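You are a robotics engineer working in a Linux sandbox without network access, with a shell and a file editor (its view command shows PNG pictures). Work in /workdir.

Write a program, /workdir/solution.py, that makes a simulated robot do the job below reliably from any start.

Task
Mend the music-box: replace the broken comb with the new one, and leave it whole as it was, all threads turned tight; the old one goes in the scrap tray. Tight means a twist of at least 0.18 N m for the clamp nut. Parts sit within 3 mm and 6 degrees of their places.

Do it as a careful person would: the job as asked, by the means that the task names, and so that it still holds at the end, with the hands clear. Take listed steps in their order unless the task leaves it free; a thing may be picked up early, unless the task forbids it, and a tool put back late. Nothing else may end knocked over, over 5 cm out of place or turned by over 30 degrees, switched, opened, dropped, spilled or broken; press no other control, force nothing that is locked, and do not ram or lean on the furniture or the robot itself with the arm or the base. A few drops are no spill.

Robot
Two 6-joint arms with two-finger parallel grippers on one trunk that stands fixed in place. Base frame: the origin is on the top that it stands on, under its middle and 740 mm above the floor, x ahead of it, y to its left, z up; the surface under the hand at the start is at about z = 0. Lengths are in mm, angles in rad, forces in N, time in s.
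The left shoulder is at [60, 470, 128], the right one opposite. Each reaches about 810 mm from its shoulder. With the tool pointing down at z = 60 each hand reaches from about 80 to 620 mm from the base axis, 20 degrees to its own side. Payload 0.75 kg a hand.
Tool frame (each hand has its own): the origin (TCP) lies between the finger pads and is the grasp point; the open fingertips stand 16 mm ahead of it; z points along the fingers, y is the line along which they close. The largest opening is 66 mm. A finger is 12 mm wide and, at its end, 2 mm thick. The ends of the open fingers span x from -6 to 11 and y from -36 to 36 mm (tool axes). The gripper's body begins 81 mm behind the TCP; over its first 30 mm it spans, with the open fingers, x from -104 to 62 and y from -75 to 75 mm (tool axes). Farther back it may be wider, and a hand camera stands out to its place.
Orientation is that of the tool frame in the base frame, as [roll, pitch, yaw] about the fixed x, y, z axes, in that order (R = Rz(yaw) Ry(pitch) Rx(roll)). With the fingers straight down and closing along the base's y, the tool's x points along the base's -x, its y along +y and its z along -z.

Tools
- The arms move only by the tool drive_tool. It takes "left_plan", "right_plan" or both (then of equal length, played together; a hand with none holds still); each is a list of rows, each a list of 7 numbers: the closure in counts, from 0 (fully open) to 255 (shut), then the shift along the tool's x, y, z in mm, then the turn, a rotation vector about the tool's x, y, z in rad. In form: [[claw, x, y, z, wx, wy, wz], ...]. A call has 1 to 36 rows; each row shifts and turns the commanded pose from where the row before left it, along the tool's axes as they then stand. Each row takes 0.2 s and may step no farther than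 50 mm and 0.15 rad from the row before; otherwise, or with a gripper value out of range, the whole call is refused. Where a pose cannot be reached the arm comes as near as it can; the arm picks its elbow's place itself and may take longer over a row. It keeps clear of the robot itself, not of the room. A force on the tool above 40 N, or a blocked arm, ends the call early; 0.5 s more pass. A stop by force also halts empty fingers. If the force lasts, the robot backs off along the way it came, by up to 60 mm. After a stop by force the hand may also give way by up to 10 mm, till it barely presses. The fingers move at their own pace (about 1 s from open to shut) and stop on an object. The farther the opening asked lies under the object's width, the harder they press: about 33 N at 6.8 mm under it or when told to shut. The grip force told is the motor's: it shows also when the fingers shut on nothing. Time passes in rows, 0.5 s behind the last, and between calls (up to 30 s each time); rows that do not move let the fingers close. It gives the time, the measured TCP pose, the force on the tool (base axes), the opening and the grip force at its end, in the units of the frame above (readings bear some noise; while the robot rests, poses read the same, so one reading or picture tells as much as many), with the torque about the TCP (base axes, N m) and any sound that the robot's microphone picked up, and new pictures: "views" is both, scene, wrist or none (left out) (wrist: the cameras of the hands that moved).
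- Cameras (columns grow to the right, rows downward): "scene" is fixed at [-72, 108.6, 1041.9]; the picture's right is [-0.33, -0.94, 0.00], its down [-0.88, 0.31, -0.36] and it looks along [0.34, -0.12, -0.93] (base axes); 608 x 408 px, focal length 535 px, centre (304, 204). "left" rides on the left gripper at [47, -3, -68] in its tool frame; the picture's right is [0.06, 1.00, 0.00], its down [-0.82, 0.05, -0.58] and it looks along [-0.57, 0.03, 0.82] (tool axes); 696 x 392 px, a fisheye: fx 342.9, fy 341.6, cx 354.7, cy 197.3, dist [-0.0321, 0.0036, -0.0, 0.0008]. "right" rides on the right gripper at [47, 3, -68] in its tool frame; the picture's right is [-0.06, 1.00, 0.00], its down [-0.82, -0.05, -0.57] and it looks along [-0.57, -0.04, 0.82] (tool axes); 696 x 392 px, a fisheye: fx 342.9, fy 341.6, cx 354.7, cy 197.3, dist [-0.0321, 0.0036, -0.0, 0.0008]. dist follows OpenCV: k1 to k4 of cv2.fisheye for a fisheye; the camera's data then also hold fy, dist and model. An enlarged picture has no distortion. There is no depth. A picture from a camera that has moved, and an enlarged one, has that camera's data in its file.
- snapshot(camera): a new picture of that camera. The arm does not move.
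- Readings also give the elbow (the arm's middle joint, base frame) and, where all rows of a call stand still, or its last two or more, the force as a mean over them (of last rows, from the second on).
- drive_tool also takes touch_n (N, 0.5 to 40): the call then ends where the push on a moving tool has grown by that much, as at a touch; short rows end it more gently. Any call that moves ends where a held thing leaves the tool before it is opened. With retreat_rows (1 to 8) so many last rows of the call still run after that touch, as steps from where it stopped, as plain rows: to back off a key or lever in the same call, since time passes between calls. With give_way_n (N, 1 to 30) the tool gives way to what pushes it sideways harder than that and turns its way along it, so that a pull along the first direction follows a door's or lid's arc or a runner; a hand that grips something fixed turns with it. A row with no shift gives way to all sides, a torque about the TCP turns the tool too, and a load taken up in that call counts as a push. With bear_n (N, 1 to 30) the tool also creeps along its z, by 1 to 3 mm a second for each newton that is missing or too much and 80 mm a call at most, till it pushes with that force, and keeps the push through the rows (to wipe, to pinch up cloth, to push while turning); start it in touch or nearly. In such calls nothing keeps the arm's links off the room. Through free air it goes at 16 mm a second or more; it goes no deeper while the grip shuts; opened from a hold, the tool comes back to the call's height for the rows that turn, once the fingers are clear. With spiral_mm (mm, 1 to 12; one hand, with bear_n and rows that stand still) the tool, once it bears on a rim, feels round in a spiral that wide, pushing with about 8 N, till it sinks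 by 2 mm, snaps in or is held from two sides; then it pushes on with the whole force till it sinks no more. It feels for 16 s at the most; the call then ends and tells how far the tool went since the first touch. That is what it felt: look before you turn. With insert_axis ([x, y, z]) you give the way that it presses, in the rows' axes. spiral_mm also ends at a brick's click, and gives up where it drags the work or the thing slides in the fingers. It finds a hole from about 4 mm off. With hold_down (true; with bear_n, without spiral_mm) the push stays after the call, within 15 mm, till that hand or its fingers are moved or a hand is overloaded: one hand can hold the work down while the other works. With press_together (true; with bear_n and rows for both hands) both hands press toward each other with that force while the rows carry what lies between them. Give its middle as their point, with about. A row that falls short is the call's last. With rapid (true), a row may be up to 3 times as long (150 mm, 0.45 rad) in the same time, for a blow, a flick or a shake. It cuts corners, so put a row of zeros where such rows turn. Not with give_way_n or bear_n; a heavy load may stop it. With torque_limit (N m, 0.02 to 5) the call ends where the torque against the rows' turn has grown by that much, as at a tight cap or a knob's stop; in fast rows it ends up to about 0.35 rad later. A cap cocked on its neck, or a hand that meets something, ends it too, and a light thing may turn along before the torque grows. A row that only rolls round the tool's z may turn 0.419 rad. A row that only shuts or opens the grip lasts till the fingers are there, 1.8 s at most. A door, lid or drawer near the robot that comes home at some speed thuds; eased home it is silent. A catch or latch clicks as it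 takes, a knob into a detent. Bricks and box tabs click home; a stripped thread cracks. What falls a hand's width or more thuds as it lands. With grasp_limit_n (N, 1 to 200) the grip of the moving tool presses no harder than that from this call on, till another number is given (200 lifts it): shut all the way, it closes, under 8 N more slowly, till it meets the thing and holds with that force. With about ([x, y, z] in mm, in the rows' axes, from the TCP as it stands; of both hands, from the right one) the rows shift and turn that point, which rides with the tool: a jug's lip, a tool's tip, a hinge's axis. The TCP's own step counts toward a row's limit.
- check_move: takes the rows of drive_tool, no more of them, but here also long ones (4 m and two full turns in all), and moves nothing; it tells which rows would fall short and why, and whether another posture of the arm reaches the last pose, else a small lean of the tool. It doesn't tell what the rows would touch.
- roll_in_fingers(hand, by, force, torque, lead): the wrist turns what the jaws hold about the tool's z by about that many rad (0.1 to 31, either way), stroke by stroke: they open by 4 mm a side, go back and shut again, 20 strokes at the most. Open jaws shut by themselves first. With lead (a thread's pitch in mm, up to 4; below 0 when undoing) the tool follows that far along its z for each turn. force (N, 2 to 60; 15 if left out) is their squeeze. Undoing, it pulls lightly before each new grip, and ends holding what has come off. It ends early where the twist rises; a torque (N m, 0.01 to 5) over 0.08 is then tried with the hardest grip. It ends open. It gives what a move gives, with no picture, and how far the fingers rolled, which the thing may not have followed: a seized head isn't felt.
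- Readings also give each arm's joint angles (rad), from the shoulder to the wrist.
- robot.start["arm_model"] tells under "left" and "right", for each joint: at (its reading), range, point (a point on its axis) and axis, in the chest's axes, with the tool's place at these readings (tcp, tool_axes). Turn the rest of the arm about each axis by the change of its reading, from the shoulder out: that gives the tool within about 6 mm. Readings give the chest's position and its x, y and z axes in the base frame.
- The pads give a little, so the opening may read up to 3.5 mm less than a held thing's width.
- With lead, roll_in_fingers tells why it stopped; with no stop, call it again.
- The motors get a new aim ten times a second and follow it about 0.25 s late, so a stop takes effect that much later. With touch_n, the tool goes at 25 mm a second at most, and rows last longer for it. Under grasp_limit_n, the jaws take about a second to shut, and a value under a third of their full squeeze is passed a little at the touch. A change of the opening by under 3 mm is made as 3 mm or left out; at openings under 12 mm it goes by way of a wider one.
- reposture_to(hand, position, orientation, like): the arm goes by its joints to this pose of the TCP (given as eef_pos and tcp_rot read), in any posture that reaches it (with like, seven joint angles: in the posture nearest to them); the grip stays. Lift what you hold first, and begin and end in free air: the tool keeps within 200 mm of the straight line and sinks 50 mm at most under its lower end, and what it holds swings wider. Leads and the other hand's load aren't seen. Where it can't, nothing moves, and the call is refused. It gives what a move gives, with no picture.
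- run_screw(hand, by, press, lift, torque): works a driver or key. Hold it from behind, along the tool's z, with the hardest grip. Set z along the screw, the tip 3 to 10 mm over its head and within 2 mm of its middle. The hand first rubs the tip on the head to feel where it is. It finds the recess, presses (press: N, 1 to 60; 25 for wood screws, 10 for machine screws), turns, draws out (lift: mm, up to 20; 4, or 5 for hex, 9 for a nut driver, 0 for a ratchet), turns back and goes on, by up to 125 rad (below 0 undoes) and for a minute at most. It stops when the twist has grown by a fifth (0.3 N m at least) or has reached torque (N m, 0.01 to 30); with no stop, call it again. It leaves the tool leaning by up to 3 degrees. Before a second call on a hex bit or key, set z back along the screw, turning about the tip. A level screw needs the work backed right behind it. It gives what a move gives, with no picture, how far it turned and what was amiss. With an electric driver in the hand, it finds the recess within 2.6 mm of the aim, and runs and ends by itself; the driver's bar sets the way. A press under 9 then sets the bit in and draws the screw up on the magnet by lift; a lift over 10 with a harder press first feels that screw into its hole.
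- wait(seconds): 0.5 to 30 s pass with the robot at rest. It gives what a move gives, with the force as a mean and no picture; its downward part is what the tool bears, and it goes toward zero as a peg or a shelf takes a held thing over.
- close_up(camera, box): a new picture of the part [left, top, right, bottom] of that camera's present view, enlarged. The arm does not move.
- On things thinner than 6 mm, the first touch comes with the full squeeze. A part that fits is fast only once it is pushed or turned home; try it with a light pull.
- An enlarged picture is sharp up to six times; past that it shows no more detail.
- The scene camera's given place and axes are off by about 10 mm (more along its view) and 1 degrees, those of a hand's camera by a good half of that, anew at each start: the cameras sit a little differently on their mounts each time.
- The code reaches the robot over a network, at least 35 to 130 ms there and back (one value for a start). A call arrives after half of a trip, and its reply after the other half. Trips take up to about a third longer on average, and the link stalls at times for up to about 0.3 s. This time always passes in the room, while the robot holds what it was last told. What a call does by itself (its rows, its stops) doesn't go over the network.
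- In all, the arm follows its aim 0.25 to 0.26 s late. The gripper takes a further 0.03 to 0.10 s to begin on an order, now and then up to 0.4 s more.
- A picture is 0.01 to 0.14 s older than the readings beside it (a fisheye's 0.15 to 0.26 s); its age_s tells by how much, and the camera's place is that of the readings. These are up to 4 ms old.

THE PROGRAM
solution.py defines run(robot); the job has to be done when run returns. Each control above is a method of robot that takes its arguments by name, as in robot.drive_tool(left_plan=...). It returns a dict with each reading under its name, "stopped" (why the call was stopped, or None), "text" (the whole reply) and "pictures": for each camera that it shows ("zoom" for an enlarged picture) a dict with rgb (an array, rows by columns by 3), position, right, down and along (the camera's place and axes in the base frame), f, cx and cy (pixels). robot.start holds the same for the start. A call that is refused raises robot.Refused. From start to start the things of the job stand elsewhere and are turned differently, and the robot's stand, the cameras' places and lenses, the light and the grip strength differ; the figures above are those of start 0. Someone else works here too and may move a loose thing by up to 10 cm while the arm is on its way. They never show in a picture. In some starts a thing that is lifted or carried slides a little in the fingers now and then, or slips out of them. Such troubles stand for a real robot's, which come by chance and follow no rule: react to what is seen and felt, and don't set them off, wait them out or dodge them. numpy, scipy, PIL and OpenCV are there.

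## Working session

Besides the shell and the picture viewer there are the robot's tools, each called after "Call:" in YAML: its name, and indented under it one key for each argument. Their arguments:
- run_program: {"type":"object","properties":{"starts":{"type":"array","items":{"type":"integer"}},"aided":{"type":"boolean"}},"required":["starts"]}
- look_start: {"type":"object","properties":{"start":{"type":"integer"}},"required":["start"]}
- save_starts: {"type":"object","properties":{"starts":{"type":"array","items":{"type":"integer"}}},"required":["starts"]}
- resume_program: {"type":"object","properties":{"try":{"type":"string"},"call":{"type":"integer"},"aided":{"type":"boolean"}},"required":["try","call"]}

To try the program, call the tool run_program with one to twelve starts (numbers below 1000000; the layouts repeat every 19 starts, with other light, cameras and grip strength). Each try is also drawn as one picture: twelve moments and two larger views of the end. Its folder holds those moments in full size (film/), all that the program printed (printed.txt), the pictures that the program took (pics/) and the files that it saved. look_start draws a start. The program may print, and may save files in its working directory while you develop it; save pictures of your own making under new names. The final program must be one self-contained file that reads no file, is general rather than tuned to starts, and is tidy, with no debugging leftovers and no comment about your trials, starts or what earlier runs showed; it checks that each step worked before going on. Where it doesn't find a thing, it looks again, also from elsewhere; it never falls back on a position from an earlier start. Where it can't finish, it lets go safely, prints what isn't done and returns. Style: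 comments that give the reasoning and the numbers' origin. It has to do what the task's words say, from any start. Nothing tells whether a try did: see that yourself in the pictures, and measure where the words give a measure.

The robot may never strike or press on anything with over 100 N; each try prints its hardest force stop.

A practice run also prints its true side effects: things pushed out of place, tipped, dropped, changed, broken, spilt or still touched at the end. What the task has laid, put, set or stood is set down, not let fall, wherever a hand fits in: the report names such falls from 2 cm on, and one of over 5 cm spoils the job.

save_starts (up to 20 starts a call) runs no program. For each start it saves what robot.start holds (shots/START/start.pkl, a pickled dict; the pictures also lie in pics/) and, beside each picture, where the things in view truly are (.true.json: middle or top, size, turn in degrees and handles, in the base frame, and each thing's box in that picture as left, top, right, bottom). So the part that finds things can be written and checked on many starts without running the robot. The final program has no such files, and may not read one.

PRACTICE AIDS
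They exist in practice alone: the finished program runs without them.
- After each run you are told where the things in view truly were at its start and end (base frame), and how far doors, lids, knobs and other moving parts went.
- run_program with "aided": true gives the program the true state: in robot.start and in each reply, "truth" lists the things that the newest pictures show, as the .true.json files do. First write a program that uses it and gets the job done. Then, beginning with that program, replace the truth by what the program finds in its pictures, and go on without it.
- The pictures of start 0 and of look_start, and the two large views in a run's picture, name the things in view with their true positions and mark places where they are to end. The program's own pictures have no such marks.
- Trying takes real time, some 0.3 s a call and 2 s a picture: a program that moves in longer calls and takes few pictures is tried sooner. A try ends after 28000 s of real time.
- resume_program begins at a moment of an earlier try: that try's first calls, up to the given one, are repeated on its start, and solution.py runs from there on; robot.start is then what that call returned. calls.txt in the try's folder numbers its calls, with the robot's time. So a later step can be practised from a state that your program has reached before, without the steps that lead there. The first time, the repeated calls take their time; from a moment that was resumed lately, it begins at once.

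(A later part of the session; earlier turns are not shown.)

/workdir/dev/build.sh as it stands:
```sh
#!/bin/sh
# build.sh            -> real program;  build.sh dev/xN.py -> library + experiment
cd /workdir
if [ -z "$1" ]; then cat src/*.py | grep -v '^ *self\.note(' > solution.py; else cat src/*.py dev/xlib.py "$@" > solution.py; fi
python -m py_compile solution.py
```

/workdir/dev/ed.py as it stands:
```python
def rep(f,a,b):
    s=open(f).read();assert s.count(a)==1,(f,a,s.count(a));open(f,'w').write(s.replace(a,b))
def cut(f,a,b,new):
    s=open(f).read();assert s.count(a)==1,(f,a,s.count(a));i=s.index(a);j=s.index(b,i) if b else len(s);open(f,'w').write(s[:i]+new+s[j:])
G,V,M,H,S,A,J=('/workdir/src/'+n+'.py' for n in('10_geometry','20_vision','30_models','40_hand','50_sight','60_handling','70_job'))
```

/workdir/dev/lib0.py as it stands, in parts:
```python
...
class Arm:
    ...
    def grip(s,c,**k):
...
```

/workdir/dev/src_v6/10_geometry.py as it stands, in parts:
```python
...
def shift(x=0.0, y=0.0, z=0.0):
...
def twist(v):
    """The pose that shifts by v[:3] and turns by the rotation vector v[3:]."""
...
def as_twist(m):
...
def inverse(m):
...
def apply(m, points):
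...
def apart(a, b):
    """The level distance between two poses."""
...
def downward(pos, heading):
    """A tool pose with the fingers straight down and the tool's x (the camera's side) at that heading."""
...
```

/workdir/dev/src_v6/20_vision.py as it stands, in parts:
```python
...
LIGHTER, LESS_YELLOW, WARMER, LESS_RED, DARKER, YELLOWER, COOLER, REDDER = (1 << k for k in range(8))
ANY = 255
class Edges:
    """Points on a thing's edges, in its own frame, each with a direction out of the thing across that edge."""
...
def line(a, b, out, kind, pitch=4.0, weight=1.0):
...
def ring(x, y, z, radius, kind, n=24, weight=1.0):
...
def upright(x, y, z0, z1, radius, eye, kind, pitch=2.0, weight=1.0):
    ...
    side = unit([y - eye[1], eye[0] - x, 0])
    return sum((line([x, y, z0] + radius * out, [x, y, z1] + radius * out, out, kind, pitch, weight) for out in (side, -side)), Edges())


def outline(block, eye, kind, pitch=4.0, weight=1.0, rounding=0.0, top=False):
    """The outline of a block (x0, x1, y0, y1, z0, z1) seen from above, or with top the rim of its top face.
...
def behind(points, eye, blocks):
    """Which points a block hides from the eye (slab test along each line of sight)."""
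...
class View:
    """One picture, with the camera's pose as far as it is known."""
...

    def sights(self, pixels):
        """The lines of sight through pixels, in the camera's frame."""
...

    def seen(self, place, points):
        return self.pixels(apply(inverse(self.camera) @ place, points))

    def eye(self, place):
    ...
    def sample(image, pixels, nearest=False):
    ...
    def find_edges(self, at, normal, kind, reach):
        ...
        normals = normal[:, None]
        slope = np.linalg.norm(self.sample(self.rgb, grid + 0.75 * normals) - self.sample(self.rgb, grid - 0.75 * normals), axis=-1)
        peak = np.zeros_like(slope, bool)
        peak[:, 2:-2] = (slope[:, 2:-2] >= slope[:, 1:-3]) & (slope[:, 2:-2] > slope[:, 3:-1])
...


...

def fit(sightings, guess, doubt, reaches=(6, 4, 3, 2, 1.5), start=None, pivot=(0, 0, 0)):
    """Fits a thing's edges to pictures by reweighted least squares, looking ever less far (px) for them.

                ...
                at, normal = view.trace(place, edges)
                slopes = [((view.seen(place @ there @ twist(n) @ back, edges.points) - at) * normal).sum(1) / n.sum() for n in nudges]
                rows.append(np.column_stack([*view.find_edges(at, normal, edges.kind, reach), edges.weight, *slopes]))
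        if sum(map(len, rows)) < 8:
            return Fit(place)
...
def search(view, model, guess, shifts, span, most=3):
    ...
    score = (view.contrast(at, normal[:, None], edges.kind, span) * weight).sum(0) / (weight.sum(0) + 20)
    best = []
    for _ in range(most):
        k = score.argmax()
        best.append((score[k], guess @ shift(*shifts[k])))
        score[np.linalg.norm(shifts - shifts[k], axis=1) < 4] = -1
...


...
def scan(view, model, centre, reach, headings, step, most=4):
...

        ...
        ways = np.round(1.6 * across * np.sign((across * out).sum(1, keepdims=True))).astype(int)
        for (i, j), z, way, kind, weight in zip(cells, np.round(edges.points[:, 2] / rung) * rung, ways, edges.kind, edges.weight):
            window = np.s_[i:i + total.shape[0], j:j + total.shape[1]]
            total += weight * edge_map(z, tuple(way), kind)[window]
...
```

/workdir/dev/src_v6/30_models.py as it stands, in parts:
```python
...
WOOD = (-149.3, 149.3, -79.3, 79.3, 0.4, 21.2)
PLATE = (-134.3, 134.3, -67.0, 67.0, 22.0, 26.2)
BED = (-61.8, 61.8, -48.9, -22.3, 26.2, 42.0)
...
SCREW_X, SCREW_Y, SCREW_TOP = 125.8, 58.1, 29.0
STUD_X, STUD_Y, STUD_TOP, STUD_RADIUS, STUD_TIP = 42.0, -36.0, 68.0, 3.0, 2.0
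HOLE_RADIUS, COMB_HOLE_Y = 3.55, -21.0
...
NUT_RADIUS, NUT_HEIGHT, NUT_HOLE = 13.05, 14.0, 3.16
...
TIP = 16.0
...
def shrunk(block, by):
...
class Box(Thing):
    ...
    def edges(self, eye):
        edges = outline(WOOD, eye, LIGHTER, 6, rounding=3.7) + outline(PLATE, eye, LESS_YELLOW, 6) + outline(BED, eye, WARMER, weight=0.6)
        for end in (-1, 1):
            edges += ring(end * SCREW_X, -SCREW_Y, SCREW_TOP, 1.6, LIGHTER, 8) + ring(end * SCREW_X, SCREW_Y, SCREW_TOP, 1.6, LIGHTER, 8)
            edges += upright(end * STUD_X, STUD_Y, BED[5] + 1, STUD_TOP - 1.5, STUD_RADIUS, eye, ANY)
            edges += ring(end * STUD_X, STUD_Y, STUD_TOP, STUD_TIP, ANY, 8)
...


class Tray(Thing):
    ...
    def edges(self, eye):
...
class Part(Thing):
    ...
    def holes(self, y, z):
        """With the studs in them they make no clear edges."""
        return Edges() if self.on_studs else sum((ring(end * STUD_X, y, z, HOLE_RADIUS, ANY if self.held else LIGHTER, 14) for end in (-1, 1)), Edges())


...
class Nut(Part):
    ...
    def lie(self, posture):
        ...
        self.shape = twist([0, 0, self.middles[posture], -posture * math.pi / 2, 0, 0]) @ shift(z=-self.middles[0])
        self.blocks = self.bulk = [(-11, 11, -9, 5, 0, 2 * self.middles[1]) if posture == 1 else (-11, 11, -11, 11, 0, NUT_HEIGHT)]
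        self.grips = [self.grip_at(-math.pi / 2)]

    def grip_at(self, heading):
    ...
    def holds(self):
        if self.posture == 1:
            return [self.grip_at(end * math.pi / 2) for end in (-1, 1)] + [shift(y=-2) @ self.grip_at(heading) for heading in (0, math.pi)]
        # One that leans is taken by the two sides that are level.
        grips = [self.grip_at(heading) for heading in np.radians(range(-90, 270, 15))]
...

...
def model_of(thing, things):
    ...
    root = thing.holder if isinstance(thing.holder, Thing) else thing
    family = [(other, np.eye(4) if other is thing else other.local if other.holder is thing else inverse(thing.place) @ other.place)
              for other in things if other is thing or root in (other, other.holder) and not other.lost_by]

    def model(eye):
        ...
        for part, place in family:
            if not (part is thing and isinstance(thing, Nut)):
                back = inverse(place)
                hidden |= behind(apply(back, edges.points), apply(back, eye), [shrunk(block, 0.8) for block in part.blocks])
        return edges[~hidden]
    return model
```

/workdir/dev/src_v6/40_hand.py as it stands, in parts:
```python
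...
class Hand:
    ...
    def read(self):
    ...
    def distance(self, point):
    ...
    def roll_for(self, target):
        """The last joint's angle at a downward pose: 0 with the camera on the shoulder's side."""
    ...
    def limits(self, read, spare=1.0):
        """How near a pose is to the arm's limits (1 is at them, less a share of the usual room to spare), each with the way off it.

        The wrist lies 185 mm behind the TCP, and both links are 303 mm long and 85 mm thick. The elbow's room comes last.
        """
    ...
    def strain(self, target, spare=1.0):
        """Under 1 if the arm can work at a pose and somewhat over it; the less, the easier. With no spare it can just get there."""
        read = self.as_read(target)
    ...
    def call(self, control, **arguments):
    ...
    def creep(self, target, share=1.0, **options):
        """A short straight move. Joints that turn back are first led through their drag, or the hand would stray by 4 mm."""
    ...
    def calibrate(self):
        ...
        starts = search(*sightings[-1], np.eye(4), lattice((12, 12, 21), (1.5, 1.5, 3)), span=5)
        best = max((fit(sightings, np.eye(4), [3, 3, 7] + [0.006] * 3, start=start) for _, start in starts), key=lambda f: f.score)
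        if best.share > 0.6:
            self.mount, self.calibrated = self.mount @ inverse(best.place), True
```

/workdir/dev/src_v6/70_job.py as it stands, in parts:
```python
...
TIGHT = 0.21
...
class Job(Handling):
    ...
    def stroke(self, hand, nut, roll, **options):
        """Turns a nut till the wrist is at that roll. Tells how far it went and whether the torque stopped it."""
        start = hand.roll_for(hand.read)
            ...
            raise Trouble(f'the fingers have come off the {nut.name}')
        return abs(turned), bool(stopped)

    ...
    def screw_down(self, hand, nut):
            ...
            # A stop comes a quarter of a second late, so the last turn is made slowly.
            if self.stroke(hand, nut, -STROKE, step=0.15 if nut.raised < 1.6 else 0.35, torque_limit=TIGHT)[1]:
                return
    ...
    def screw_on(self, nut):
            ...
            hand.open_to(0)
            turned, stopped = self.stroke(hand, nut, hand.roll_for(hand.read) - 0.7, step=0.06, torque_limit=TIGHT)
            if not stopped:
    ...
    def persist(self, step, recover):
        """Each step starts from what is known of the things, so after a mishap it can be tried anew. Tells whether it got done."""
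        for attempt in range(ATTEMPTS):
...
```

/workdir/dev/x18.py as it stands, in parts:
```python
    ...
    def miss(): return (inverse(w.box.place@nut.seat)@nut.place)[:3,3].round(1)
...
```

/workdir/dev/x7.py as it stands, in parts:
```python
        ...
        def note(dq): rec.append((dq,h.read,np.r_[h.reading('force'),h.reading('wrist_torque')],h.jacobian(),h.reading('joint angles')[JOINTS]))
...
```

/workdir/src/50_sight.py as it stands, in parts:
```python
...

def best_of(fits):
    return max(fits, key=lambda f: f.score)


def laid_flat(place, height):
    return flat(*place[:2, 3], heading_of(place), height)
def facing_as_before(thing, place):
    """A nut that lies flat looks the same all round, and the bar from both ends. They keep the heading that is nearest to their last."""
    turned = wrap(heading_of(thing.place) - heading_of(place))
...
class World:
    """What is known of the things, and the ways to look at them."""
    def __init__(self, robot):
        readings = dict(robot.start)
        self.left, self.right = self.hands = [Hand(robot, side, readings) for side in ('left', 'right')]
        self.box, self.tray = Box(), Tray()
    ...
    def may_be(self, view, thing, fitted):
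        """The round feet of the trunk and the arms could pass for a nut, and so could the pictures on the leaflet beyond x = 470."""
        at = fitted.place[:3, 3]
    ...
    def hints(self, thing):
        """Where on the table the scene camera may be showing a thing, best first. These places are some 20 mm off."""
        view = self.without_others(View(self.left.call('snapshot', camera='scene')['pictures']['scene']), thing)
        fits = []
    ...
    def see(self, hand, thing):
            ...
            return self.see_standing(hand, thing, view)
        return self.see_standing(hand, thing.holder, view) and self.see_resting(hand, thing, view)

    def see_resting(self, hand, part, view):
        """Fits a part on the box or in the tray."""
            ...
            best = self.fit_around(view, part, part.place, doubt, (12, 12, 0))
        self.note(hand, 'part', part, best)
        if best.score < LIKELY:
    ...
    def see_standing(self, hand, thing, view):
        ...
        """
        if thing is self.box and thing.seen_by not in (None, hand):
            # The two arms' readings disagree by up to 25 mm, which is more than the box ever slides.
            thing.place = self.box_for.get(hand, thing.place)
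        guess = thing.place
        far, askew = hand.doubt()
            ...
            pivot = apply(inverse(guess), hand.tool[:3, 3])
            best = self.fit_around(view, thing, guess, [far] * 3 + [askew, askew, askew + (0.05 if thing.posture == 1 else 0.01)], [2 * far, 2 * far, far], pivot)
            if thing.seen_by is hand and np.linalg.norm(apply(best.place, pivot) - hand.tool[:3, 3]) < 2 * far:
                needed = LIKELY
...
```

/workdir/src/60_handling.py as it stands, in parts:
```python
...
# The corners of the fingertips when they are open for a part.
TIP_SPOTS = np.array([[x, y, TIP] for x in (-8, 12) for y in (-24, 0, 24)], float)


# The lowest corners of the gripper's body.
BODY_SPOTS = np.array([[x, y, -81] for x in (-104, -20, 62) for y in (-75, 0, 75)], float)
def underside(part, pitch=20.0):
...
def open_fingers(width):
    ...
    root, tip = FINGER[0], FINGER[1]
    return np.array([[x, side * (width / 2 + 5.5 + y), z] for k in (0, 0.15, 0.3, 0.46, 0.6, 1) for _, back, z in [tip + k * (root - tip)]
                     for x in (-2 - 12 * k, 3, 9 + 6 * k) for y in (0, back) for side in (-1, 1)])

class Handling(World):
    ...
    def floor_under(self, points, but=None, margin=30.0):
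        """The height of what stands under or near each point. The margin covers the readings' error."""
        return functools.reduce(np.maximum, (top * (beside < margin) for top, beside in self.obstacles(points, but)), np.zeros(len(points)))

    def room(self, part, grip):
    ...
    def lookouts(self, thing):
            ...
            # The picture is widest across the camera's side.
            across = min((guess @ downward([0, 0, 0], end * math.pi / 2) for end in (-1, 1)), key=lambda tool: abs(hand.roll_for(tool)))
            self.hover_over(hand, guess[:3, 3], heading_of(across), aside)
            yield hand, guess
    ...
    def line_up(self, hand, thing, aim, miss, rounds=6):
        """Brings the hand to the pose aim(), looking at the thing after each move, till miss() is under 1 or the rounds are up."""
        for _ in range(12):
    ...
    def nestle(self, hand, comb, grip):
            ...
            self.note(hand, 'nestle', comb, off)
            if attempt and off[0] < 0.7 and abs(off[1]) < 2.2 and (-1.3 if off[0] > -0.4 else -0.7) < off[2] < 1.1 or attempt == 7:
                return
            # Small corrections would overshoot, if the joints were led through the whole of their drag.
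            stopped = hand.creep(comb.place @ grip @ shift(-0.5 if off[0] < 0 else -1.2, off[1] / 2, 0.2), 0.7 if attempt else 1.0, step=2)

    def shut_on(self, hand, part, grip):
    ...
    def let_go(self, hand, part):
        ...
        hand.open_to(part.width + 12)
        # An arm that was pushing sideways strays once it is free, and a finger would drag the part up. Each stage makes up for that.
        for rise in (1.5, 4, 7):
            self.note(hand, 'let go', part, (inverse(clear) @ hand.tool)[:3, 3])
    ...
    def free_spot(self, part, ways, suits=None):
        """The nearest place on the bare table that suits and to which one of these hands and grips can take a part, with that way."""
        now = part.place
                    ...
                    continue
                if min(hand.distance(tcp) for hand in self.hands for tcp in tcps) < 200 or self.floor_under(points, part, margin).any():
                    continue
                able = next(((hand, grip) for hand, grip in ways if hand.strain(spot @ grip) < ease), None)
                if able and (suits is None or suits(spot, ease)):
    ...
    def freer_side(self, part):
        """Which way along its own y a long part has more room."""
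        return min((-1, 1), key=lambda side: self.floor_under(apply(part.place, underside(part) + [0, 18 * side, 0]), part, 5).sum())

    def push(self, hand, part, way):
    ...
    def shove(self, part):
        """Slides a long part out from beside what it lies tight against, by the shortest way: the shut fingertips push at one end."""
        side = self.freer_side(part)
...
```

```bash
cd /workdir && python - <<'P'
exec(open('dev/ed.py').read())
s=open(G).read()
open(G,'w').write('''"""Mends the music-box: nuts and clamp bar off, broken comb into the scrap tray, new comb on, bar back, nuts tight.

The arms' readings are too far off for this work, so each move is made by sight: the things' edges are fitted in the
pictures of the hand that is about to act, and the last millimetre is found by feel. Each step is checked, and after a
mishap the parts are looked for and the step is taken up again.
"""

'''+s)
cut(V,'    def sights(self, pixels):','    def seen(self, place, points):','')
rep(V,'''    return sum((line([x, y, z0] + radius * out, [x, y, z1] + radius * out, out, kind, pitch, weight) for out in (side, -side)), Edges())
''','''    one, other = (line([x, y, z0] + radius * out, [x, y, z1] + radius * out, out, kind, pitch, weight) for out in (side, -side))
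    return one + other
''')
rep(V,'''        slope = np.linalg.norm(self.sample(self.rgb, grid + 0.75 * normals) - self.sample(self.rgb, grid - 0.75 * normals), axis=-1)
''','''        inside, outside = (self.sample(self.rgb, grid + side * normals) for side in (-0.75, 0.75))
        slope = np.linalg.norm(outside - inside, axis=-1)
''')
rep(V,'''                slopes = [((view.seen(place @ there @ twist(n) @ back, edges.points) - at) * normal).sum(1) / n.sum() for n in nudges]
''','''                slopes = [((view.seen(place @ there @ twist(n) @ back, edges.points) - at) * normal).sum(1) / n.sum()
                          for n in nudges]
''')
rep(V,'''        for (i, j), z, way, kind, weight in zip(cells, np.round(edges.points[:, 2] / rung) * rung, ways, edges.kind, edges.weight):
''','''        heights = np.round(edges.points[:, 2] / rung) * rung
        for (i, j), z, way, kind, weight in zip(cells, heights, ways, edges.kind, edges.weight):
''')
rep(V,'''    best = []
    for score, place in sorted(found, key=lambda f: -f[0]):
        if len(best) < most and all(np.linalg.norm(as_twist(inverse(other) @ place) / np.repeat([4 * step, 0.2], 3)) > 1 for _, other in best):
''','''    best, alike = [], np.repeat([4 * step, 0.2], 3)
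    for score, place in sorted(found, key=lambda f: -f[0]):
        if len(best) < most and all(np.linalg.norm(as_twist(inverse(other) @ place) / alike) > 1 for _, other in best):
''')
rep(M,'''        edges = outline(WOOD, eye, LIGHTER, 6, rounding=3.7) + outline(PLATE, eye, LESS_YELLOW, 6) + outline(BED, eye, WARMER, weight=0.6)
''','''        edges = outline(WOOD, eye, LIGHTER, 6, rounding=3.7) + outline(PLATE, eye, LESS_YELLOW, 6)
        edges += outline(BED, eye, WARMER, weight=0.6)
''')
rep(M,'''            edges += ring(end * SCREW_X, -SCREW_Y, SCREW_TOP, 1.6, LIGHTER, 8) + ring(end * SCREW_X, SCREW_Y, SCREW_TOP, 1.6, LIGHTER, 8)
''','''            for side in (-1, 1):
                edges += ring(end * SCREW_X, side * SCREW_Y, SCREW_TOP, 1.6, LIGHTER, 8)
''')
rep(M,'''        return Edges() if self.on_studs else sum((ring(end * STUD_X, y, z, HOLE_RADIUS, ANY if self.held else LIGHTER, 14) for end in (-1, 1)), Edges())
''','''        ends = () if self.on_studs else (-1, 1)
        return sum((ring(end * STUD_X, y, z, HOLE_RADIUS, ANY if self.held else LIGHTER, 14) for end in ends), Edges())
''')
rep(M,'''        self.blocks = self.bulk = [(-11, 11, -9, 5, 0, 2 * self.middles[1]) if posture == 1 else (-11, 11, -11, 11, 0, NUT_HEIGHT)]
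''','''        on_rim, level = (-11, 11, -9, 5, 0, 2 * self.middles[1]), (-11, 11, -11, 11, 0, NUT_HEIGHT)
        self.blocks = self.bulk = [on_rim if posture == 1 else level]
''')
rep(M,'''            return [self.grip_at(end * math.pi / 2) for end in (-1, 1)] + [shift(y=-2) @ self.grip_at(heading) for heading in (0, math.pi)]
''','''            by_faces = [shift(y=-2) @ self.grip_at(heading) for heading in (0, math.pi)]
            return [self.grip_at(end * math.pi / 2) for end in (-1, 1)] + by_faces
''')
rep(M,'''    family = [(other, np.eye(4) if other is thing else other.local if other.holder is thing else inverse(thing.place) @ other.place)
              for other in things if other is thing or root in (other, other.holder) and not other.lost_by]
''','''    family = [(other, other.local if other.holder is thing else inverse(thing.place) @ other.place)
              for other in things if other is not thing and root in (other, other.holder) and not other.lost_by]
    # A nut's edges already leave out what it hides of itself.
    family += [] if isinstance(thing, Nut) else [(thing, np.eye(4))]
''')
rep(M,'''            if not (part is thing and isinstance(thing, Nut)):
                back = inverse(place)
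                hidden |= behind(apply(back, edges.points), apply(back, eye), [shrunk(block, 0.8) for block in part.blocks])
''','''            back = inverse(place)
            hidden |= behind(apply(back, edges.points), apply(back, eye), [shrunk(block, 0.8) for block in part.blocks])
''')
rep(H,'''"""How near a pose is to the arm's limits (1 is at them, less a share of the usual room to spare), each with the way off it.

        The wrist lies''','''"""How near a pose is to each of the arm's limits, and the way off it. 1 is at the limit, less some room to spare.

        The wrist lies''')
rep(H,'''"""Under 1 if the arm can work at a pose and somewhat over it; the less, the easier. With no spare it can just get there."""''',
 '''"""Under 1 if the arm can work at and over a pose; the less, the easier. With no spare it can just get there."""''')
rep(H,'''        best = max((fit(sightings, np.eye(4), [3, 3, 7] + [0.006] * 3, start=start) for _, start in starts), key=lambda f: f.score)
''','''        best = best_of(fit(sightings, np.eye(4), [3, 3, 7] + [0.006] * 3, start=start) for _, start in starts)
''')
rep(S,'''def best_of(fits):
    return max(fits, key=lambda f: f.score)


''','')
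rep(V,'''def fit(sightings, guess''','''def best_of(fits):
    return max(fits, key=lambda f: f.score)


def fit(sightings, guess''')
rep(S,'''"""A nut that lies flat looks the same all round, and the bar from both ends. They keep the heading that is nearest to their last."""''',
 '''"""A flat nut looks the same all round, and the bar from both ends. They keep the heading nearest to their last."""''')
rep(S,'''"""The round feet of the trunk and the arms could pass for a nut, and so could the pictures on the leaflet beyond x = 470."""''',
 '''"""The round feet of the trunk and the arms could pass for a nut, and so could the leaflet's pictures, beyond the work."""''')
rep(S,'''            best = self.fit_around(view, thing, guess, [far] * 3 + [askew, askew, askew + (0.05 if thing.posture == 1 else 0.01)], [2 * far, 2 * far, far], pivot)
''','''            doubt = [far] * 3 + [askew, askew, askew + (0.05 if thing.posture == 1 else 0.01)]
            best = self.fit_around(view, thing, guess, doubt, [2 * far, 2 * far, far], pivot)
''')
rep(S,"self.left, self.right = self.hands = [","self.hands = [")
rep(S,"View(self.left.call(","View(self.hands[0].call(")
rep(S,"self.see_resting(hand, thing, view)","self.see_resting(thing, view)")
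rep(S,"def see_resting(self, hand, part, view):","def see_resting(self, part, view):")
rep(S,"self.note(hand, 'part', part, best)","self.note(part.holder.seen_by, 'part', part, best)")
rep(A,'''TIP_SPOTS = np.array([[x, y, TIP] for x in (-8, 12) for y in (-24, 0, 24)], float)


''','''TIP_SPOTS = np.array([[x, y, TIP] for x in (-8, 12) for y in (-24, 0, 24)], float)
''')
rep(A,'''    return np.array([[x, side * (width / 2 + 5.5 + y), z] for k in (0, 0.15, 0.3, 0.46, 0.6, 1) for _, back, z in [tip + k * (root - tip)]
''','''    levels = [(k, *(tip + k * (root - tip))[1:]) for k in (0, 0.15, 0.3, 0.46, 0.6, 1)]
    return np.array([[x, side * (width / 2 + 5.5 + y), z] for k, back, z in levels
''')
rep(A,'''        return functools.reduce(np.maximum, (top * (beside < margin) for top, beside in self.obstacles(points, but)), np.zeros(len(points)))
''','''        tops = (top * (beside < margin) for top, beside in self.obstacles(points, but))
        return functools.reduce(np.maximum, tops, np.zeros(len(points)))
''')
rep(A,'''            across = min((guess @ downward([0, 0, 0], end * math.pi / 2) for end in (-1, 1)), key=lambda tool: abs(hand.roll_for(tool)))
''','''            tools = [guess @ downward([0, 0, 0], end * math.pi / 2) for end in (-1, 1)]
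            across = min(tools, key=lambda tool: abs(hand.roll_for(tool)))
''')
rep(A,'''"""Brings the hand to the pose aim(), looking at the thing after each move, till miss() is under 1 or the rounds are up."""''',
 '''"""Takes the hand to aim(), looking at the thing after each move, till miss() is under 1 or the rounds are up."""''')
rep(A,'''            if attempt and off[0] < 0.7 and abs(off[1]) < 2.2 and (-1.3 if off[0] > -0.4 else -0.7) < off[2] < 1.1 or attempt == 7:
''','''            good = off[0] < 0.7 and abs(off[1]) < 2.2 and (-1.3 if off[0] > -0.4 else -0.7) < off[2] < 1.1
            if attempt and good or attempt == 7:
''')
rep(A,'''            # Small corrections would overshoot, if the joints were led through the whole of their drag.
            stopped = hand.creep(comb.place @ grip @ shift(-0.5 if off[0] < 0 else -1.2, off[1] / 2, 0.2), 0.7 if attempt else 1.0, step=2)
''','''            target = comb.place @ grip @ shift(-0.5 if off[0] < 0 else -1.2, off[1] / 2, 0.2)
            # Small corrections would overshoot, if the joints were led through the whole of their drag.
            stopped = hand.creep(target, 0.7 if attempt else 1.0, step=2)
''')
rep(A,'''        # An arm that was pushing sideways strays once it is free, and a finger would drag the part up. Each stage makes up for that.
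''','''        # An arm that was pushing sideways strays once it is free, and a finger would drag the part up. So it rises by stages.
''')
rep(A,'''"""The nearest place on the bare table that suits and to which one of these hands and grips can take a part, with that way."""''',
 '''"""The nearest suitable spot on the bare table to which one of these ways can take a part, with that hand and grip."""''')
rep(A,'''                if min(hand.distance(tcp) for hand in self.hands for tcp in tcps) < 200 or self.floor_under(points, part, margin).any():
                    continue
''','''                if min(hand.distance(tcp) for hand in self.hands for tcp in tcps) < 200:
                    continue
                if self.floor_under(points, part, margin).any():
                    continue
''')
rep(A,'''        return min((-1, 1), key=lambda side: self.floor_under(apply(part.place, underside(part) + [0, 18 * side, 0]), part, 5).sum())
''','''        def crowding(side):
            return self.floor_under(apply(part.place, underside(part) + [0, 18 * side, 0]), part, 5).sum()
        return min((-1, 1), key=crowding)
''')
rep(A,'''"""Slides a long part out from beside what it lies tight against, by the shortest way: the shut fingertips push at one end."""''',
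 '''"""Slides a long part clear of what it lies tight against, by the shortest way: the shut fingertips push at one end."""''')
rep(J,'''"""Each step starts from what is known of the things, so after a mishap it can be tried anew. Tells whether it got done."""''',
 '''"""A step starts from what is known of the things, so after a mishap it can be tried anew. Tells whether it got done."""''')
rep(J,"Tells how far it went and whether the torque stopped it.","Tells whether the torque stopped it.")
rep(J,"return abs(turned), bool(stopped)","return bool(stopped)")
rep(J,"torque_limit=TIGHT)[1]:","torque_limit=TIGHT):")
rep(J,"turned, stopped = self.stroke(","stopped = self.stroke(")
open('dev/xlib.py','a').write('''
World.left=property(lambda w:w.hands[0]);World.right=property(lambda w:w.hands[1])
''')
P
sh dev/build.sh && python dev/lint.py && cat dev/x27.py && grep -n "sights" dev/*.py | cut -c1-60 | head -3
```

```text
unused def __len__
unused def __add__
unused def __getitem__
unused arg has_its_colour view
unused arg has_its_colour place
unused arg width_at grip
unused arg edges eye
unused const YELLOWER
2074 lines; over 130: []
_withdraw=Job.withdraw
def _measure(w):
    if not getattr(w,'measured',0) and all(n.seated for n in w.nuts):
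        w.measured=1
        for nut in w.nuts:
            h,grip=w.way_to_nut(nut)
            w.travel(h,shift(z=25)@nut.place@grip);w.reach_for(h,nut,grip)
            way=1 if h.roll_for(h.read)<2.4 else 0
            if not way: h.roll(-1.0)
            # wrist friction, turning in free air
            T0=[]
            for _ in range(5): h.roll(0.03);T0.append(h.reading('wrist_torque')[2])
            h.open_to(0);r0=h.roll_for(h.read);R=[]
            for _ in range(14): h.roll(0.02);R.append((h.roll_for(h.read)-r0,h.reading('wrist_torque')[2]))
            R=np.array(R);log('UNDO',nut.name,np.array(T0),R.T)
            builtins.print('undo',nut.name,'peak %.2f free %.2f grip %.0f'%(np.abs(R[:,1]).max(),np.mean(T0[2:]),h.reading('grasp_force')))
            w.let_go(h,nut)
    _withdraw(w)
Job.withdraw=_measure
```

```bash
cd /workdir && python - <<'P'
exec(open('dev/ed.py').read())
rep(S,'''        if thing is self.box and thing.seen_by not in (None, hand):
            # The two arms' readings disagree by up to 25 mm, which is more than the box ever slides.
            thing.place = self.box_for.get(hand, thing.place)
''','''        if thing is self.box and thing.seen_by and hand in self.box_for and apart(self.box_for[hand], thing.place) < 35:
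            # The two arms' readings disagree by up to 25 mm, so each hand goes by its own last sighting.
            thing.place = self.box_for[hand]
''')
P
sh dev/build.sh dev/x23.py
```

```text
(no output)
```

Call:
run_program:
  starts: [110,111,112,113,114,115,116,117,118,124,128,129]

```text
start 110: the program ran to its end; ended at 1028 s after 675 calls; force stops 0; side effects: none; picture: runs/059_start110/film.png
truly, at the start (base frame, mm): musical box middle [225.0, -81.0, 40.0], turned -131.0 degrees; new comb middle [259.0, -342.0, 5.0], turned 16.0 degrees; clamp bar middle [198.0, -58.0, 56.0], turned -131.0 degrees; clamp nut middle [225.0, -26.0, 67.0], turned -131.0 degrees; clamp nut middle [170.0, -90.0, 67.0], turned -131.0 degrees; broken comb middle [214.0, -72.0, 47.0], turned -131.0 degrees; scrap tray inside top [374.0, 297.0, 4.0], turned -77.0 degrees; leaflet middle [570.0, -115.0, 133.0], turned -87.0 degrees; scrap tray middle [374.0, 297.0, 13.0], turned -77.0 degrees
truly, at the end (base frame, mm): musical box middle [225.0, -83.0, 40.0], turned -130.0 degrees; new comb middle [213.0, -73.0, 47.0], turned -130.0 degrees; clamp bar middle [198.0, -59.0, 56.0], turned -131.0 degrees; clamp nut middle [225.0, -28.0, 67.0], turned 78.0 degrees; clamp nut middle [170.0, -92.0, 67.0], turned 101.0 degrees; broken comb middle [384.0, 287.0, 9.0], turned -78.0 degrees; scrap tray inside top [374.0, 297.0, 4.0], turned -77.0 degrees; scrap tray middle [374.0, 297.0, 13.0], turned -77.0 degrees; leaflet middle [570.0, -115.0, 133.0], turned -87.0 degrees
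[4@248] Trouble: the jaws shut to 25.8 mm on the broken comb.
[8@672] DONE

start 111: the program ran to its end; ended at 912 s after 567 calls; force stops 0; side effects: none; picture: runs/059_start111/film.png
truly, at the start (base frame, mm): musical box middle [210.0, 0.0, 40.0], turned -58.0 degrees; new comb middle [299.0, -281.0, 5.0], turned 23.0 degrees; clamp bar middle [180.0, -19.0, 56.0], turned -58.0 degrees; clamp nut middle [158.0, 17.0, 67.0], turned -58.0 degrees; clamp nut middle [202.0, -55.0, 67.0], turned -58.0 degrees; broken comb middle [198.0, -8.0, 47.0], turned -58.0 degrees; scrap tray inside top [316.0, 359.0, 4.0], turned -58.0 degrees; leaflet middle [585.0, 105.0, 133.0], turned -85.0 degrees; scrap tray middle [316.0, 359.0, 13.0], turned -58.0 degrees
truly, at the end (base frame, mm): musical box middle [210.0, 2.0, 40.0], turned -59.0 degrees; new comb middle [197.0, -7.0, 47.0], turned -58.0 degrees; clamp bar middle [179.0, -16.0, 56.0], turned -58.0 degrees; clamp nut middle [157.0, 19.0, 67.0], turned 63.0 degrees; clamp nut middle [201.0, -53.0, 67.0], turned -73.0 degrees; broken comb middle [331.0, 351.0, 9.0], turned -59.0 degrees; scrap tray inside top [316.0, 359.0, 4.0], turned -58.0 degrees; scrap tray middle [316.0, 359.0, 13.0], turned -58.0 degrees
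[8@564] DONE

start 112: the program ran to its end; ended at 945 s after 586 calls; force stops 0; side effects: none; picture: runs/059_start112/film.png
truly, at the start (base frame, mm): musical box middle [247.0, -10.0, 40.0], turned -89.0 degrees; new comb middle [246.0, -274.0, 5.0], turned 30.0 degrees; clamp bar middle [211.0, -10.0, 56.0], turned -89.0 degrees; clamp nut middle [210.0, 32.0, 67.0], turned -89.0 degrees; clamp nut middle [212.0, -52.0, 67.0], turned -89.0 degrees; broken comb middle [232.0, -10.0, 47.0], turned -89.0 degrees; scrap tray inside top [194.0, 287.0, 4.0], turned -118.0 degrees; leaflet middle [481.0, -49.0, 133.0], turned -91.0 degrees; scrap tray middle [194.0, 287.0, 13.0], turned -118.0 degrees
truly, at the end (base frame, mm): musical box middle [246.0, -8.0, 40.0], turned -89.0 degrees; new comb middle [232.0, -8.0, 47.0], turned -89.0 degrees; clamp bar middle [211.0, -8.0, 56.0], turned -89.0 degrees; clamp nut middle [210.0, 33.0, 67.0], turned 10.0 degrees; clamp nut middle [211.0, -51.0, 67.0], turned -125.0 degrees; broken comb middle [192.0, 297.0, 9.0], turned 62.0 degrees; scrap tray inside top [194.0, 287.0, 4.0], turned -118.0 degrees; scrap tray middle [194.0, 287.0, 13.0], turned -118.0 degrees
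[8@583] DONE

start 113: the program ran to its end; ended at 1155 s after 926 calls; force stops 0; side effects: none; picture: runs/059_start113/film.png
truly, at the start (base frame, mm): musical box middle [349.0, -46.0, 40.0], turned -73.0 degrees; new comb middle [365.0, -396.0, 5.0], turned -161.0 degrees; clamp bar middle [314.0, -56.0, 56.0], turned -73.0 degrees; clamp nut middle [302.0, -16.0, 67.0], turned -73.0 degrees; clamp nut middle [326.0, -96.0, 67.0], turned -73.0 degrees; broken comb middle [334.0, -50.0, 47.0], turned -73.0 degrees; scrap tray inside top [281.0, 301.0, 4.0], turned -109.0 degrees; scrap tray middle [281.0, 301.0, 13.0], turned -109.0 degrees; leaflet middle [635.0, -146.0, 133.0], turned -92.0 degrees
truly, at the end (base frame, mm): musical box middle [347.0, -45.0, 40.0], turned -72.0 degrees; new comb middle [365.0, -396.0, 5.0], turned -161.0 degrees; clamp bar middle [217.0, -78.0, 4.0], turned -73.0 degrees; clamp nut middle [283.0, 35.0, 33.0], turned 66.0 degrees; clamp nut middle [342.0, -148.0, 33.0], turned -58.0 degrees; broken comb middle [338.0, -15.0, 38.0], turned -69.0 degrees; scrap tray inside top [281.0, 301.0, 4.0], turned -109.0 degrees; scrap tray middle [281.0, 301.0, 13.0], turned -109.0 degrees
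[4@249] Trouble: the broken comb has slipped out of the left hand.
[4@285] Trouble: the jaws shut to 0.0 mm on the broken comb.
[4@326] Trouble: the broken comb has slipped out of the left hand.
[4@380] Trouble: the jaws shut to 0.0 mm on the broken comb.
[4@416] Trouble: the jaws shut to 0.0 mm on the broken comb.
[4@472] Trouble: the broken comb has slipped out of the left hand.
[4@523] Trouble: the jaws shut to 0.0 mm on the broken comb.
[4@559] Trouble: the jaws shut to 0.0 mm on the broken comb.
[4@616] Trouble: the jaws shut to 0.0 mm on the broken comb.
[4@773] Trouble: the broken comb does not show between the fingers.
[4@884] Trouble: the left hand does not get to the broken comb.
[4@923] Trouble: the broken comb does not show between the fingers.
[4@923] GAVE UP

start 114: the program ran to its end; ended at 1089 s after 748 calls; force stops 0; side effects: none; picture: runs/059_start114/film.png
truly, at the start (base frame, mm): musical box middle [203.0, -20.0, 40.0], turned -65.0 degrees; new comb middle [418.0, -257.0, 5.0], turned -79.0 degrees; clamp bar middle [170.0, -35.0, 56.0], turned -65.0 degrees; clamp nut middle [153.0, 3.0, 67.0], turned -65.0 degrees; clamp nut middle [188.0, -73.0, 67.0], turned -65.0 degrees; broken comb middle [190.0, -26.0, 47.0], turned -65.0 degrees; scrap tray inside top [280.0, 302.0, 4.0], turned -104.0 degrees; scrap tray middle [280.0, 302.0, 13.0], turned -104.0 degrees; leaflet middle [610.0, 67.0, 133.0], turned -81.0 degrees
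truly, at the end (base frame, mm): musical box middle [203.0, -19.0, 40.0], turned -65.0 degrees; new comb middle [189.0, -27.0, 47.0], turned -65.0 degrees; clamp bar middle [170.0, -36.0, 56.0], turned -65.0 degrees; clamp nut middle [152.0, 4.0, 67.0], turned 84.0 degrees; clamp nut middle [188.0, -73.0, 67.0], turned -59.0 degrees; broken comb middle [285.0, 294.0, 9.0], turned -103.0 degrees; scrap tray inside top [277.0, 304.0, 4.0], turned -102.0 degrees; scrap tray middle [277.0, 304.0, 13.0], turned -102.0 degrees
[3@212] Trouble: the clamp bar has slipped out of the right hand.
[8@630] Trouble: the left nut does not catch on its thread.
[8@745] DONE

start 115: the program ran to its end; ended at 965 s after 591 calls; force stops 0; side effects: none; picture: runs/059_start115/film.png
truly, at the start (base frame, mm): musical box middle [298.0, 88.0, 40.0], turned -119.0 degrees; new comb middle [210.0, -271.0, 5.0], turned -101.0 degrees; clamp bar middle [267.0, 105.0, 56.0], turned -119.0 degrees; clamp nut middle [287.0, 142.0, 67.0], turned -119.0 degrees; clamp nut middle [246.0, 69.0, 67.0], turned -119.0 degrees; broken comb middle [285.0, 95.0, 47.0], turned -119.0 degrees; scrap tray inside top [307.0, 392.0, 4.0], turned -76.0 degrees; scrap tray middle [307.0, 392.0, 13.0], turned -76.0 degrees; leaflet middle [583.0, 95.0, 133.0], turned -93.0 degrees
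truly, at the end (base frame, mm): musical box middle [296.0, 91.0, 40.0], turned -120.0 degrees; new comb middle [283.0, 98.0, 47.0], turned -121.0 degrees; clamp bar middle [264.0, 109.0, 56.0], turned -120.0 degrees; clamp nut middle [285.0, 145.0, 67.0], turned -115.0 degrees; clamp nut middle [243.0, 72.0, 67.0], turned -22.0 degrees; broken comb middle [303.0, 398.0, 9.0], turned 104.0 degrees; scrap tray inside top [307.0, 392.0, 4.0], turned -76.0 degrees; scrap tray middle [307.0, 392.0, 13.0], turned -76.0 degrees
[7@450] Trouble: the fingers have come off the right nut.
[8@588] DONE

start 116: the program ran to its end; ended at 912 s after 615 calls; force stops 0; side effects: none; picture: runs/059_start116/film.png
truly, at the start (base frame, mm): musical box middle [208.0, 96.0, 40.0], turned -88.0 degrees; new comb middle [278.0, -145.0, 5.0], turned -20.0 degrees; clamp bar middle [172.0, 95.0, 56.0], turned -88.0 degrees; clamp nut middle [171.0, 137.0, 67.0], turned -88.0 degrees; clamp nut middle [173.0, 53.0, 67.0], turned -88.0 degrees; broken comb middle [193.0, 96.0, 47.0], turned -88.0 degrees; scrap tray inside top [311.0, 406.0, 4.0], turned -73.0 degrees; scrap tray middle [311.0, 406.0, 13.0], turned -73.0 degrees; leaflet middle [508.0, 12.0, 133.0], turned -92.0 degrees
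truly, at the end (base frame, mm): musical box middle [205.0, 99.0, 40.0], turned -89.0 degrees; new comb middle [191.0, 99.0, 47.0], turned -89.0 degrees; clamp bar middle [169.0, 100.0, 56.0], turned -90.0 degrees; clamp nut middle [169.0, 141.0, 67.0], turned 17.0 degrees; clamp nut middle [170.0, 57.0, 67.0], turned 32.0 degrees; broken comb middle [301.0, 410.0, 9.0], turned 106.0 degrees; scrap tray inside top [311.0, 406.0, 4.0], turned -73.0 degrees; scrap tray middle [311.0, 406.0, 13.0], turned -73.0 degrees
[8@612] DONE

start 117: the program ran to its end; ended at 954 s after 587 calls; force stops 0; side effects: none; picture: runs/059_start117/film.png
truly, at the start (base frame, mm): musical box middle [234.0, -164.0, 40.0], turned -76.0 degrees; new comb middle [270.0, -414.0, 5.0], turned 144.0 degrees; clamp bar middle [200.0, -173.0, 56.0], turned -76.0 degrees; clamp nut middle [189.0, -132.0, 67.0], turned -76.0 degrees; clamp nut middle [210.0, -214.0, 67.0], turned -76.0 degrees; broken comb middle [220.0, -168.0, 47.0], turned -76.0 degrees; scrap tray inside top [210.0, 210.0, 4.0], turned -58.0 degrees; leaflet middle [495.0, -81.0, 133.0], turned -88.0 degrees; scrap tray middle [210.0, 210.0, 13.0], turned -58.0 degrees
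truly, at the end (base frame, mm): musical box middle [233.0, -165.0, 40.0], turned -75.0 degrees; new comb middle [219.0, -170.0, 47.0], turned -75.0 degrees; clamp bar middle [199.0, -175.0, 56.0], turned -75.0 degrees; clamp nut middle [188.0, -134.0, 67.0], turned -104.0 degrees; clamp nut middle [209.0, -215.0, 67.0], turned -69.0 degrees; broken comb middle [211.0, 196.0, 9.0], turned 122.0 degrees; scrap tray inside top [210.0, 210.0, 4.0], turned -58.0 degrees; scrap tray middle [210.0, 210.0, 13.0], turned -58.0 degrees; leaflet middle [495.0, -81.0, 133.0], turned -88.0 degrees
[8@584] DONE

start 118: the program ran to its end; ended at 945 s after 654 calls; force stops 0; side effects: none; picture: runs/059_start118/film.png
truly, at the start (base frame, mm): musical box middle [291.0, -99.0, 40.0], turned -101.0 degrees; new comb middle [296.0, -357.0, 5.0], turned -132.0 degrees; clamp bar middle [256.0, -92.0, 56.0], turned -101.0 degrees; clamp nut middle [264.0, -51.0, 67.0], turned -101.0 degrees; clamp nut middle [248.0, -133.0, 67.0], turned -101.0 degrees; broken comb middle [277.0, -96.0, 47.0], turned -101.0 degrees; scrap tray inside top [253.0, 237.0, 4.0], turned -122.0 degrees; leaflet middle [547.0, -94.0, 133.0], turned -88.0 degrees; scrap tray middle [253.0, 237.0, 13.0], turned -122.0 degrees
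truly, at the end (base frame, mm): musical box middle [291.0, -100.0, 40.0], turned -101.0 degrees; new comb middle [276.0, -96.0, 47.0], turned -100.0 degrees; clamp bar middle [255.0, -93.0, 56.0], turned -100.0 degrees; clamp nut middle [263.0, -52.0, 67.0], turned -180.0 degrees; clamp nut middle [247.0, -134.0, 67.0], turned -133.0 degrees; broken comb middle [254.0, 246.0, 9.0], turned 58.0 degrees; scrap tray inside top [253.0, 237.0, 4.0], turned -122.0 degrees; scrap tray middle [253.0, 237.0, 13.0], turned -122.0 degrees
[8@651] DONE

start 124: the program ran to its end; ended at 1002 s after 658 calls; force stops 0; side effects: none; picture: runs/059_start124/film.png
truly, at the start (base frame, mm): musical box middle [287.0, -21.0, 40.0], turned -110.0 degrees; new comb middle [212.0, -338.0, 5.0], turned -74.0 degrees; clamp bar middle [253.0, -9.0, 56.0], turned -110.0 degrees; clamp nut middle [267.0, 31.0, 67.0], turned -110.0 degrees; clamp nut middle [239.0, -48.0, 67.0], turned -110.0 degrees; broken comb middle [273.0, -16.0, 47.0], turned -110.0 degrees; scrap tray inside top [318.0, 316.0, 4.0], turned -97.0 degrees; scrap tray middle [318.0, 316.0, 13.0], turned -97.0 degrees; leaflet middle [565.0, 27.0, 133.0], turned -96.0 degrees
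truly, at the end (base frame, mm): musical box middle [286.0, -22.0, 40.0], turned -109.0 degrees; new comb middle [272.0, -18.0, 47.0], turned -109.0 degrees; clamp bar middle [252.0, -10.0, 56.0], turned -110.0 degrees; clamp nut middle [266.0, 29.0, 67.0], turned -23.0 degrees; clamp nut middle [238.0, -50.0, 67.0], turned -134.0 degrees; broken comb middle [324.0, 308.0, 9.0], turned -97.0 degrees; scrap tray inside top [318.0, 316.0, 4.0], turned -97.0 degrees; scrap tray middle [318.0, 316.0, 13.0], turned -97.0 degrees
[8@655] DONE

start 128: the program ran to its end; ended at 969 s after 649 calls; force stops 0; side effects: none; picture: runs/059_start128/film.png
truly, at the start (base frame, mm): musical box middle [215.0, -108.0, 40.0], turned -67.0 degrees; new comb middle [298.0, -423.0, 5.0], turned 10.0 degrees; clamp bar middle [182.0, -122.0, 56.0], turned -67.0 degrees; clamp nut middle [166.0, -83.0, 67.0], turned -67.0 degrees; clamp nut middle [198.0, -161.0, 67.0], turned -67.0 degrees; broken comb middle [202.0, -114.0, 47.0], turned -67.0 degrees; scrap tray inside top [222.0, 241.0, 4.0], turned -83.0 degrees; scrap tray middle [222.0, 241.0, 13.0], turned -83.0 degrees; leaflet middle [522.0, -82.0, 133.0], turned -88.0 degrees
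truly, at the end (base frame, mm): musical box middle [214.0, -109.0, 40.0], turned -67.0 degrees; new comb middle [201.0, -115.0, 47.0], turned -67.0 degrees; clamp bar middle [182.0, -124.0, 56.0], turned -67.0 degrees; clamp nut middle [164.0, -85.0, 67.0], turned -82.0 degrees; clamp nut middle [198.0, -162.0, 67.0], turned -82.0 degrees; broken comb middle [230.0, 234.0, 9.0], turned -81.0 degrees; scrap tray inside top [220.0, 241.0, 4.0], turned -81.0 degrees; scrap tray middle [220.0, 241.0, 13.0], turned -81.0 degrees
[8@646] DONE

start 129: the program ran to its end; ended at 1503 s after 952 calls; force stops 1, the hardest at 40 N; side effects: none; picture: runs/059_start129/film.png
truly, at the start (base frame, mm): musical box middle [225.0, -82.0, 40.0], turned -131.0 degrees; new comb middle [259.0, -342.0, 5.0], turned 16.0 degrees; clamp bar middle [198.0, -58.0, 56.0], turned -131.0 degrees; clamp nut middle [225.0, -26.0, 67.0], turned -131.0 degrees; clamp nut middle [170.0, -90.0, 67.0], turned -131.0 degrees; broken comb middle [214.0, -72.0, 47.0], turned -131.0 degrees; scrap tray inside top [374.0, 297.0, 4.0], turned -77.0 degrees; leaflet middle [570.0, -115.0, 133.0], turned -87.0 degrees; scrap tray middle [374.0, 297.0, 13.0], turned -77.0 degrees
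truly, at the end (base frame, mm): musical box middle [224.0, -83.0, 40.0], turned -130.0 degrees; new comb middle [213.0, -74.0, 47.0], turned -130.0 degrees; clamp bar middle [197.0, -59.0, 56.0], turned -130.0 degrees; clamp nut middle [224.0, -28.0, 67.0], turned -122.0 degrees; clamp nut middle [170.0, -92.0, 67.0], turned 172.0 degrees; broken comb middle [365.0, 300.0, 9.0], turned 102.0 degrees; scrap tray inside top [374.0, 297.0, 4.0], turned -77.0 degrees; scrap tray middle [374.0, 297.0, 13.0], turned -77.0 degrees; leaflet middle [570.0, -115.0, 133.0], turned -87.0 degrees
[8@553] Trouble: the left nut has slipped out of the right hand.
[8@640] Trouble: the left nut has slipped out of the left hand.
[8@706] Trouble: the jaws shut to 13.7 mm on the left nut.
[8@823] Trouble: the left nut is nowhere to be seen.
[8@949] DONE
```

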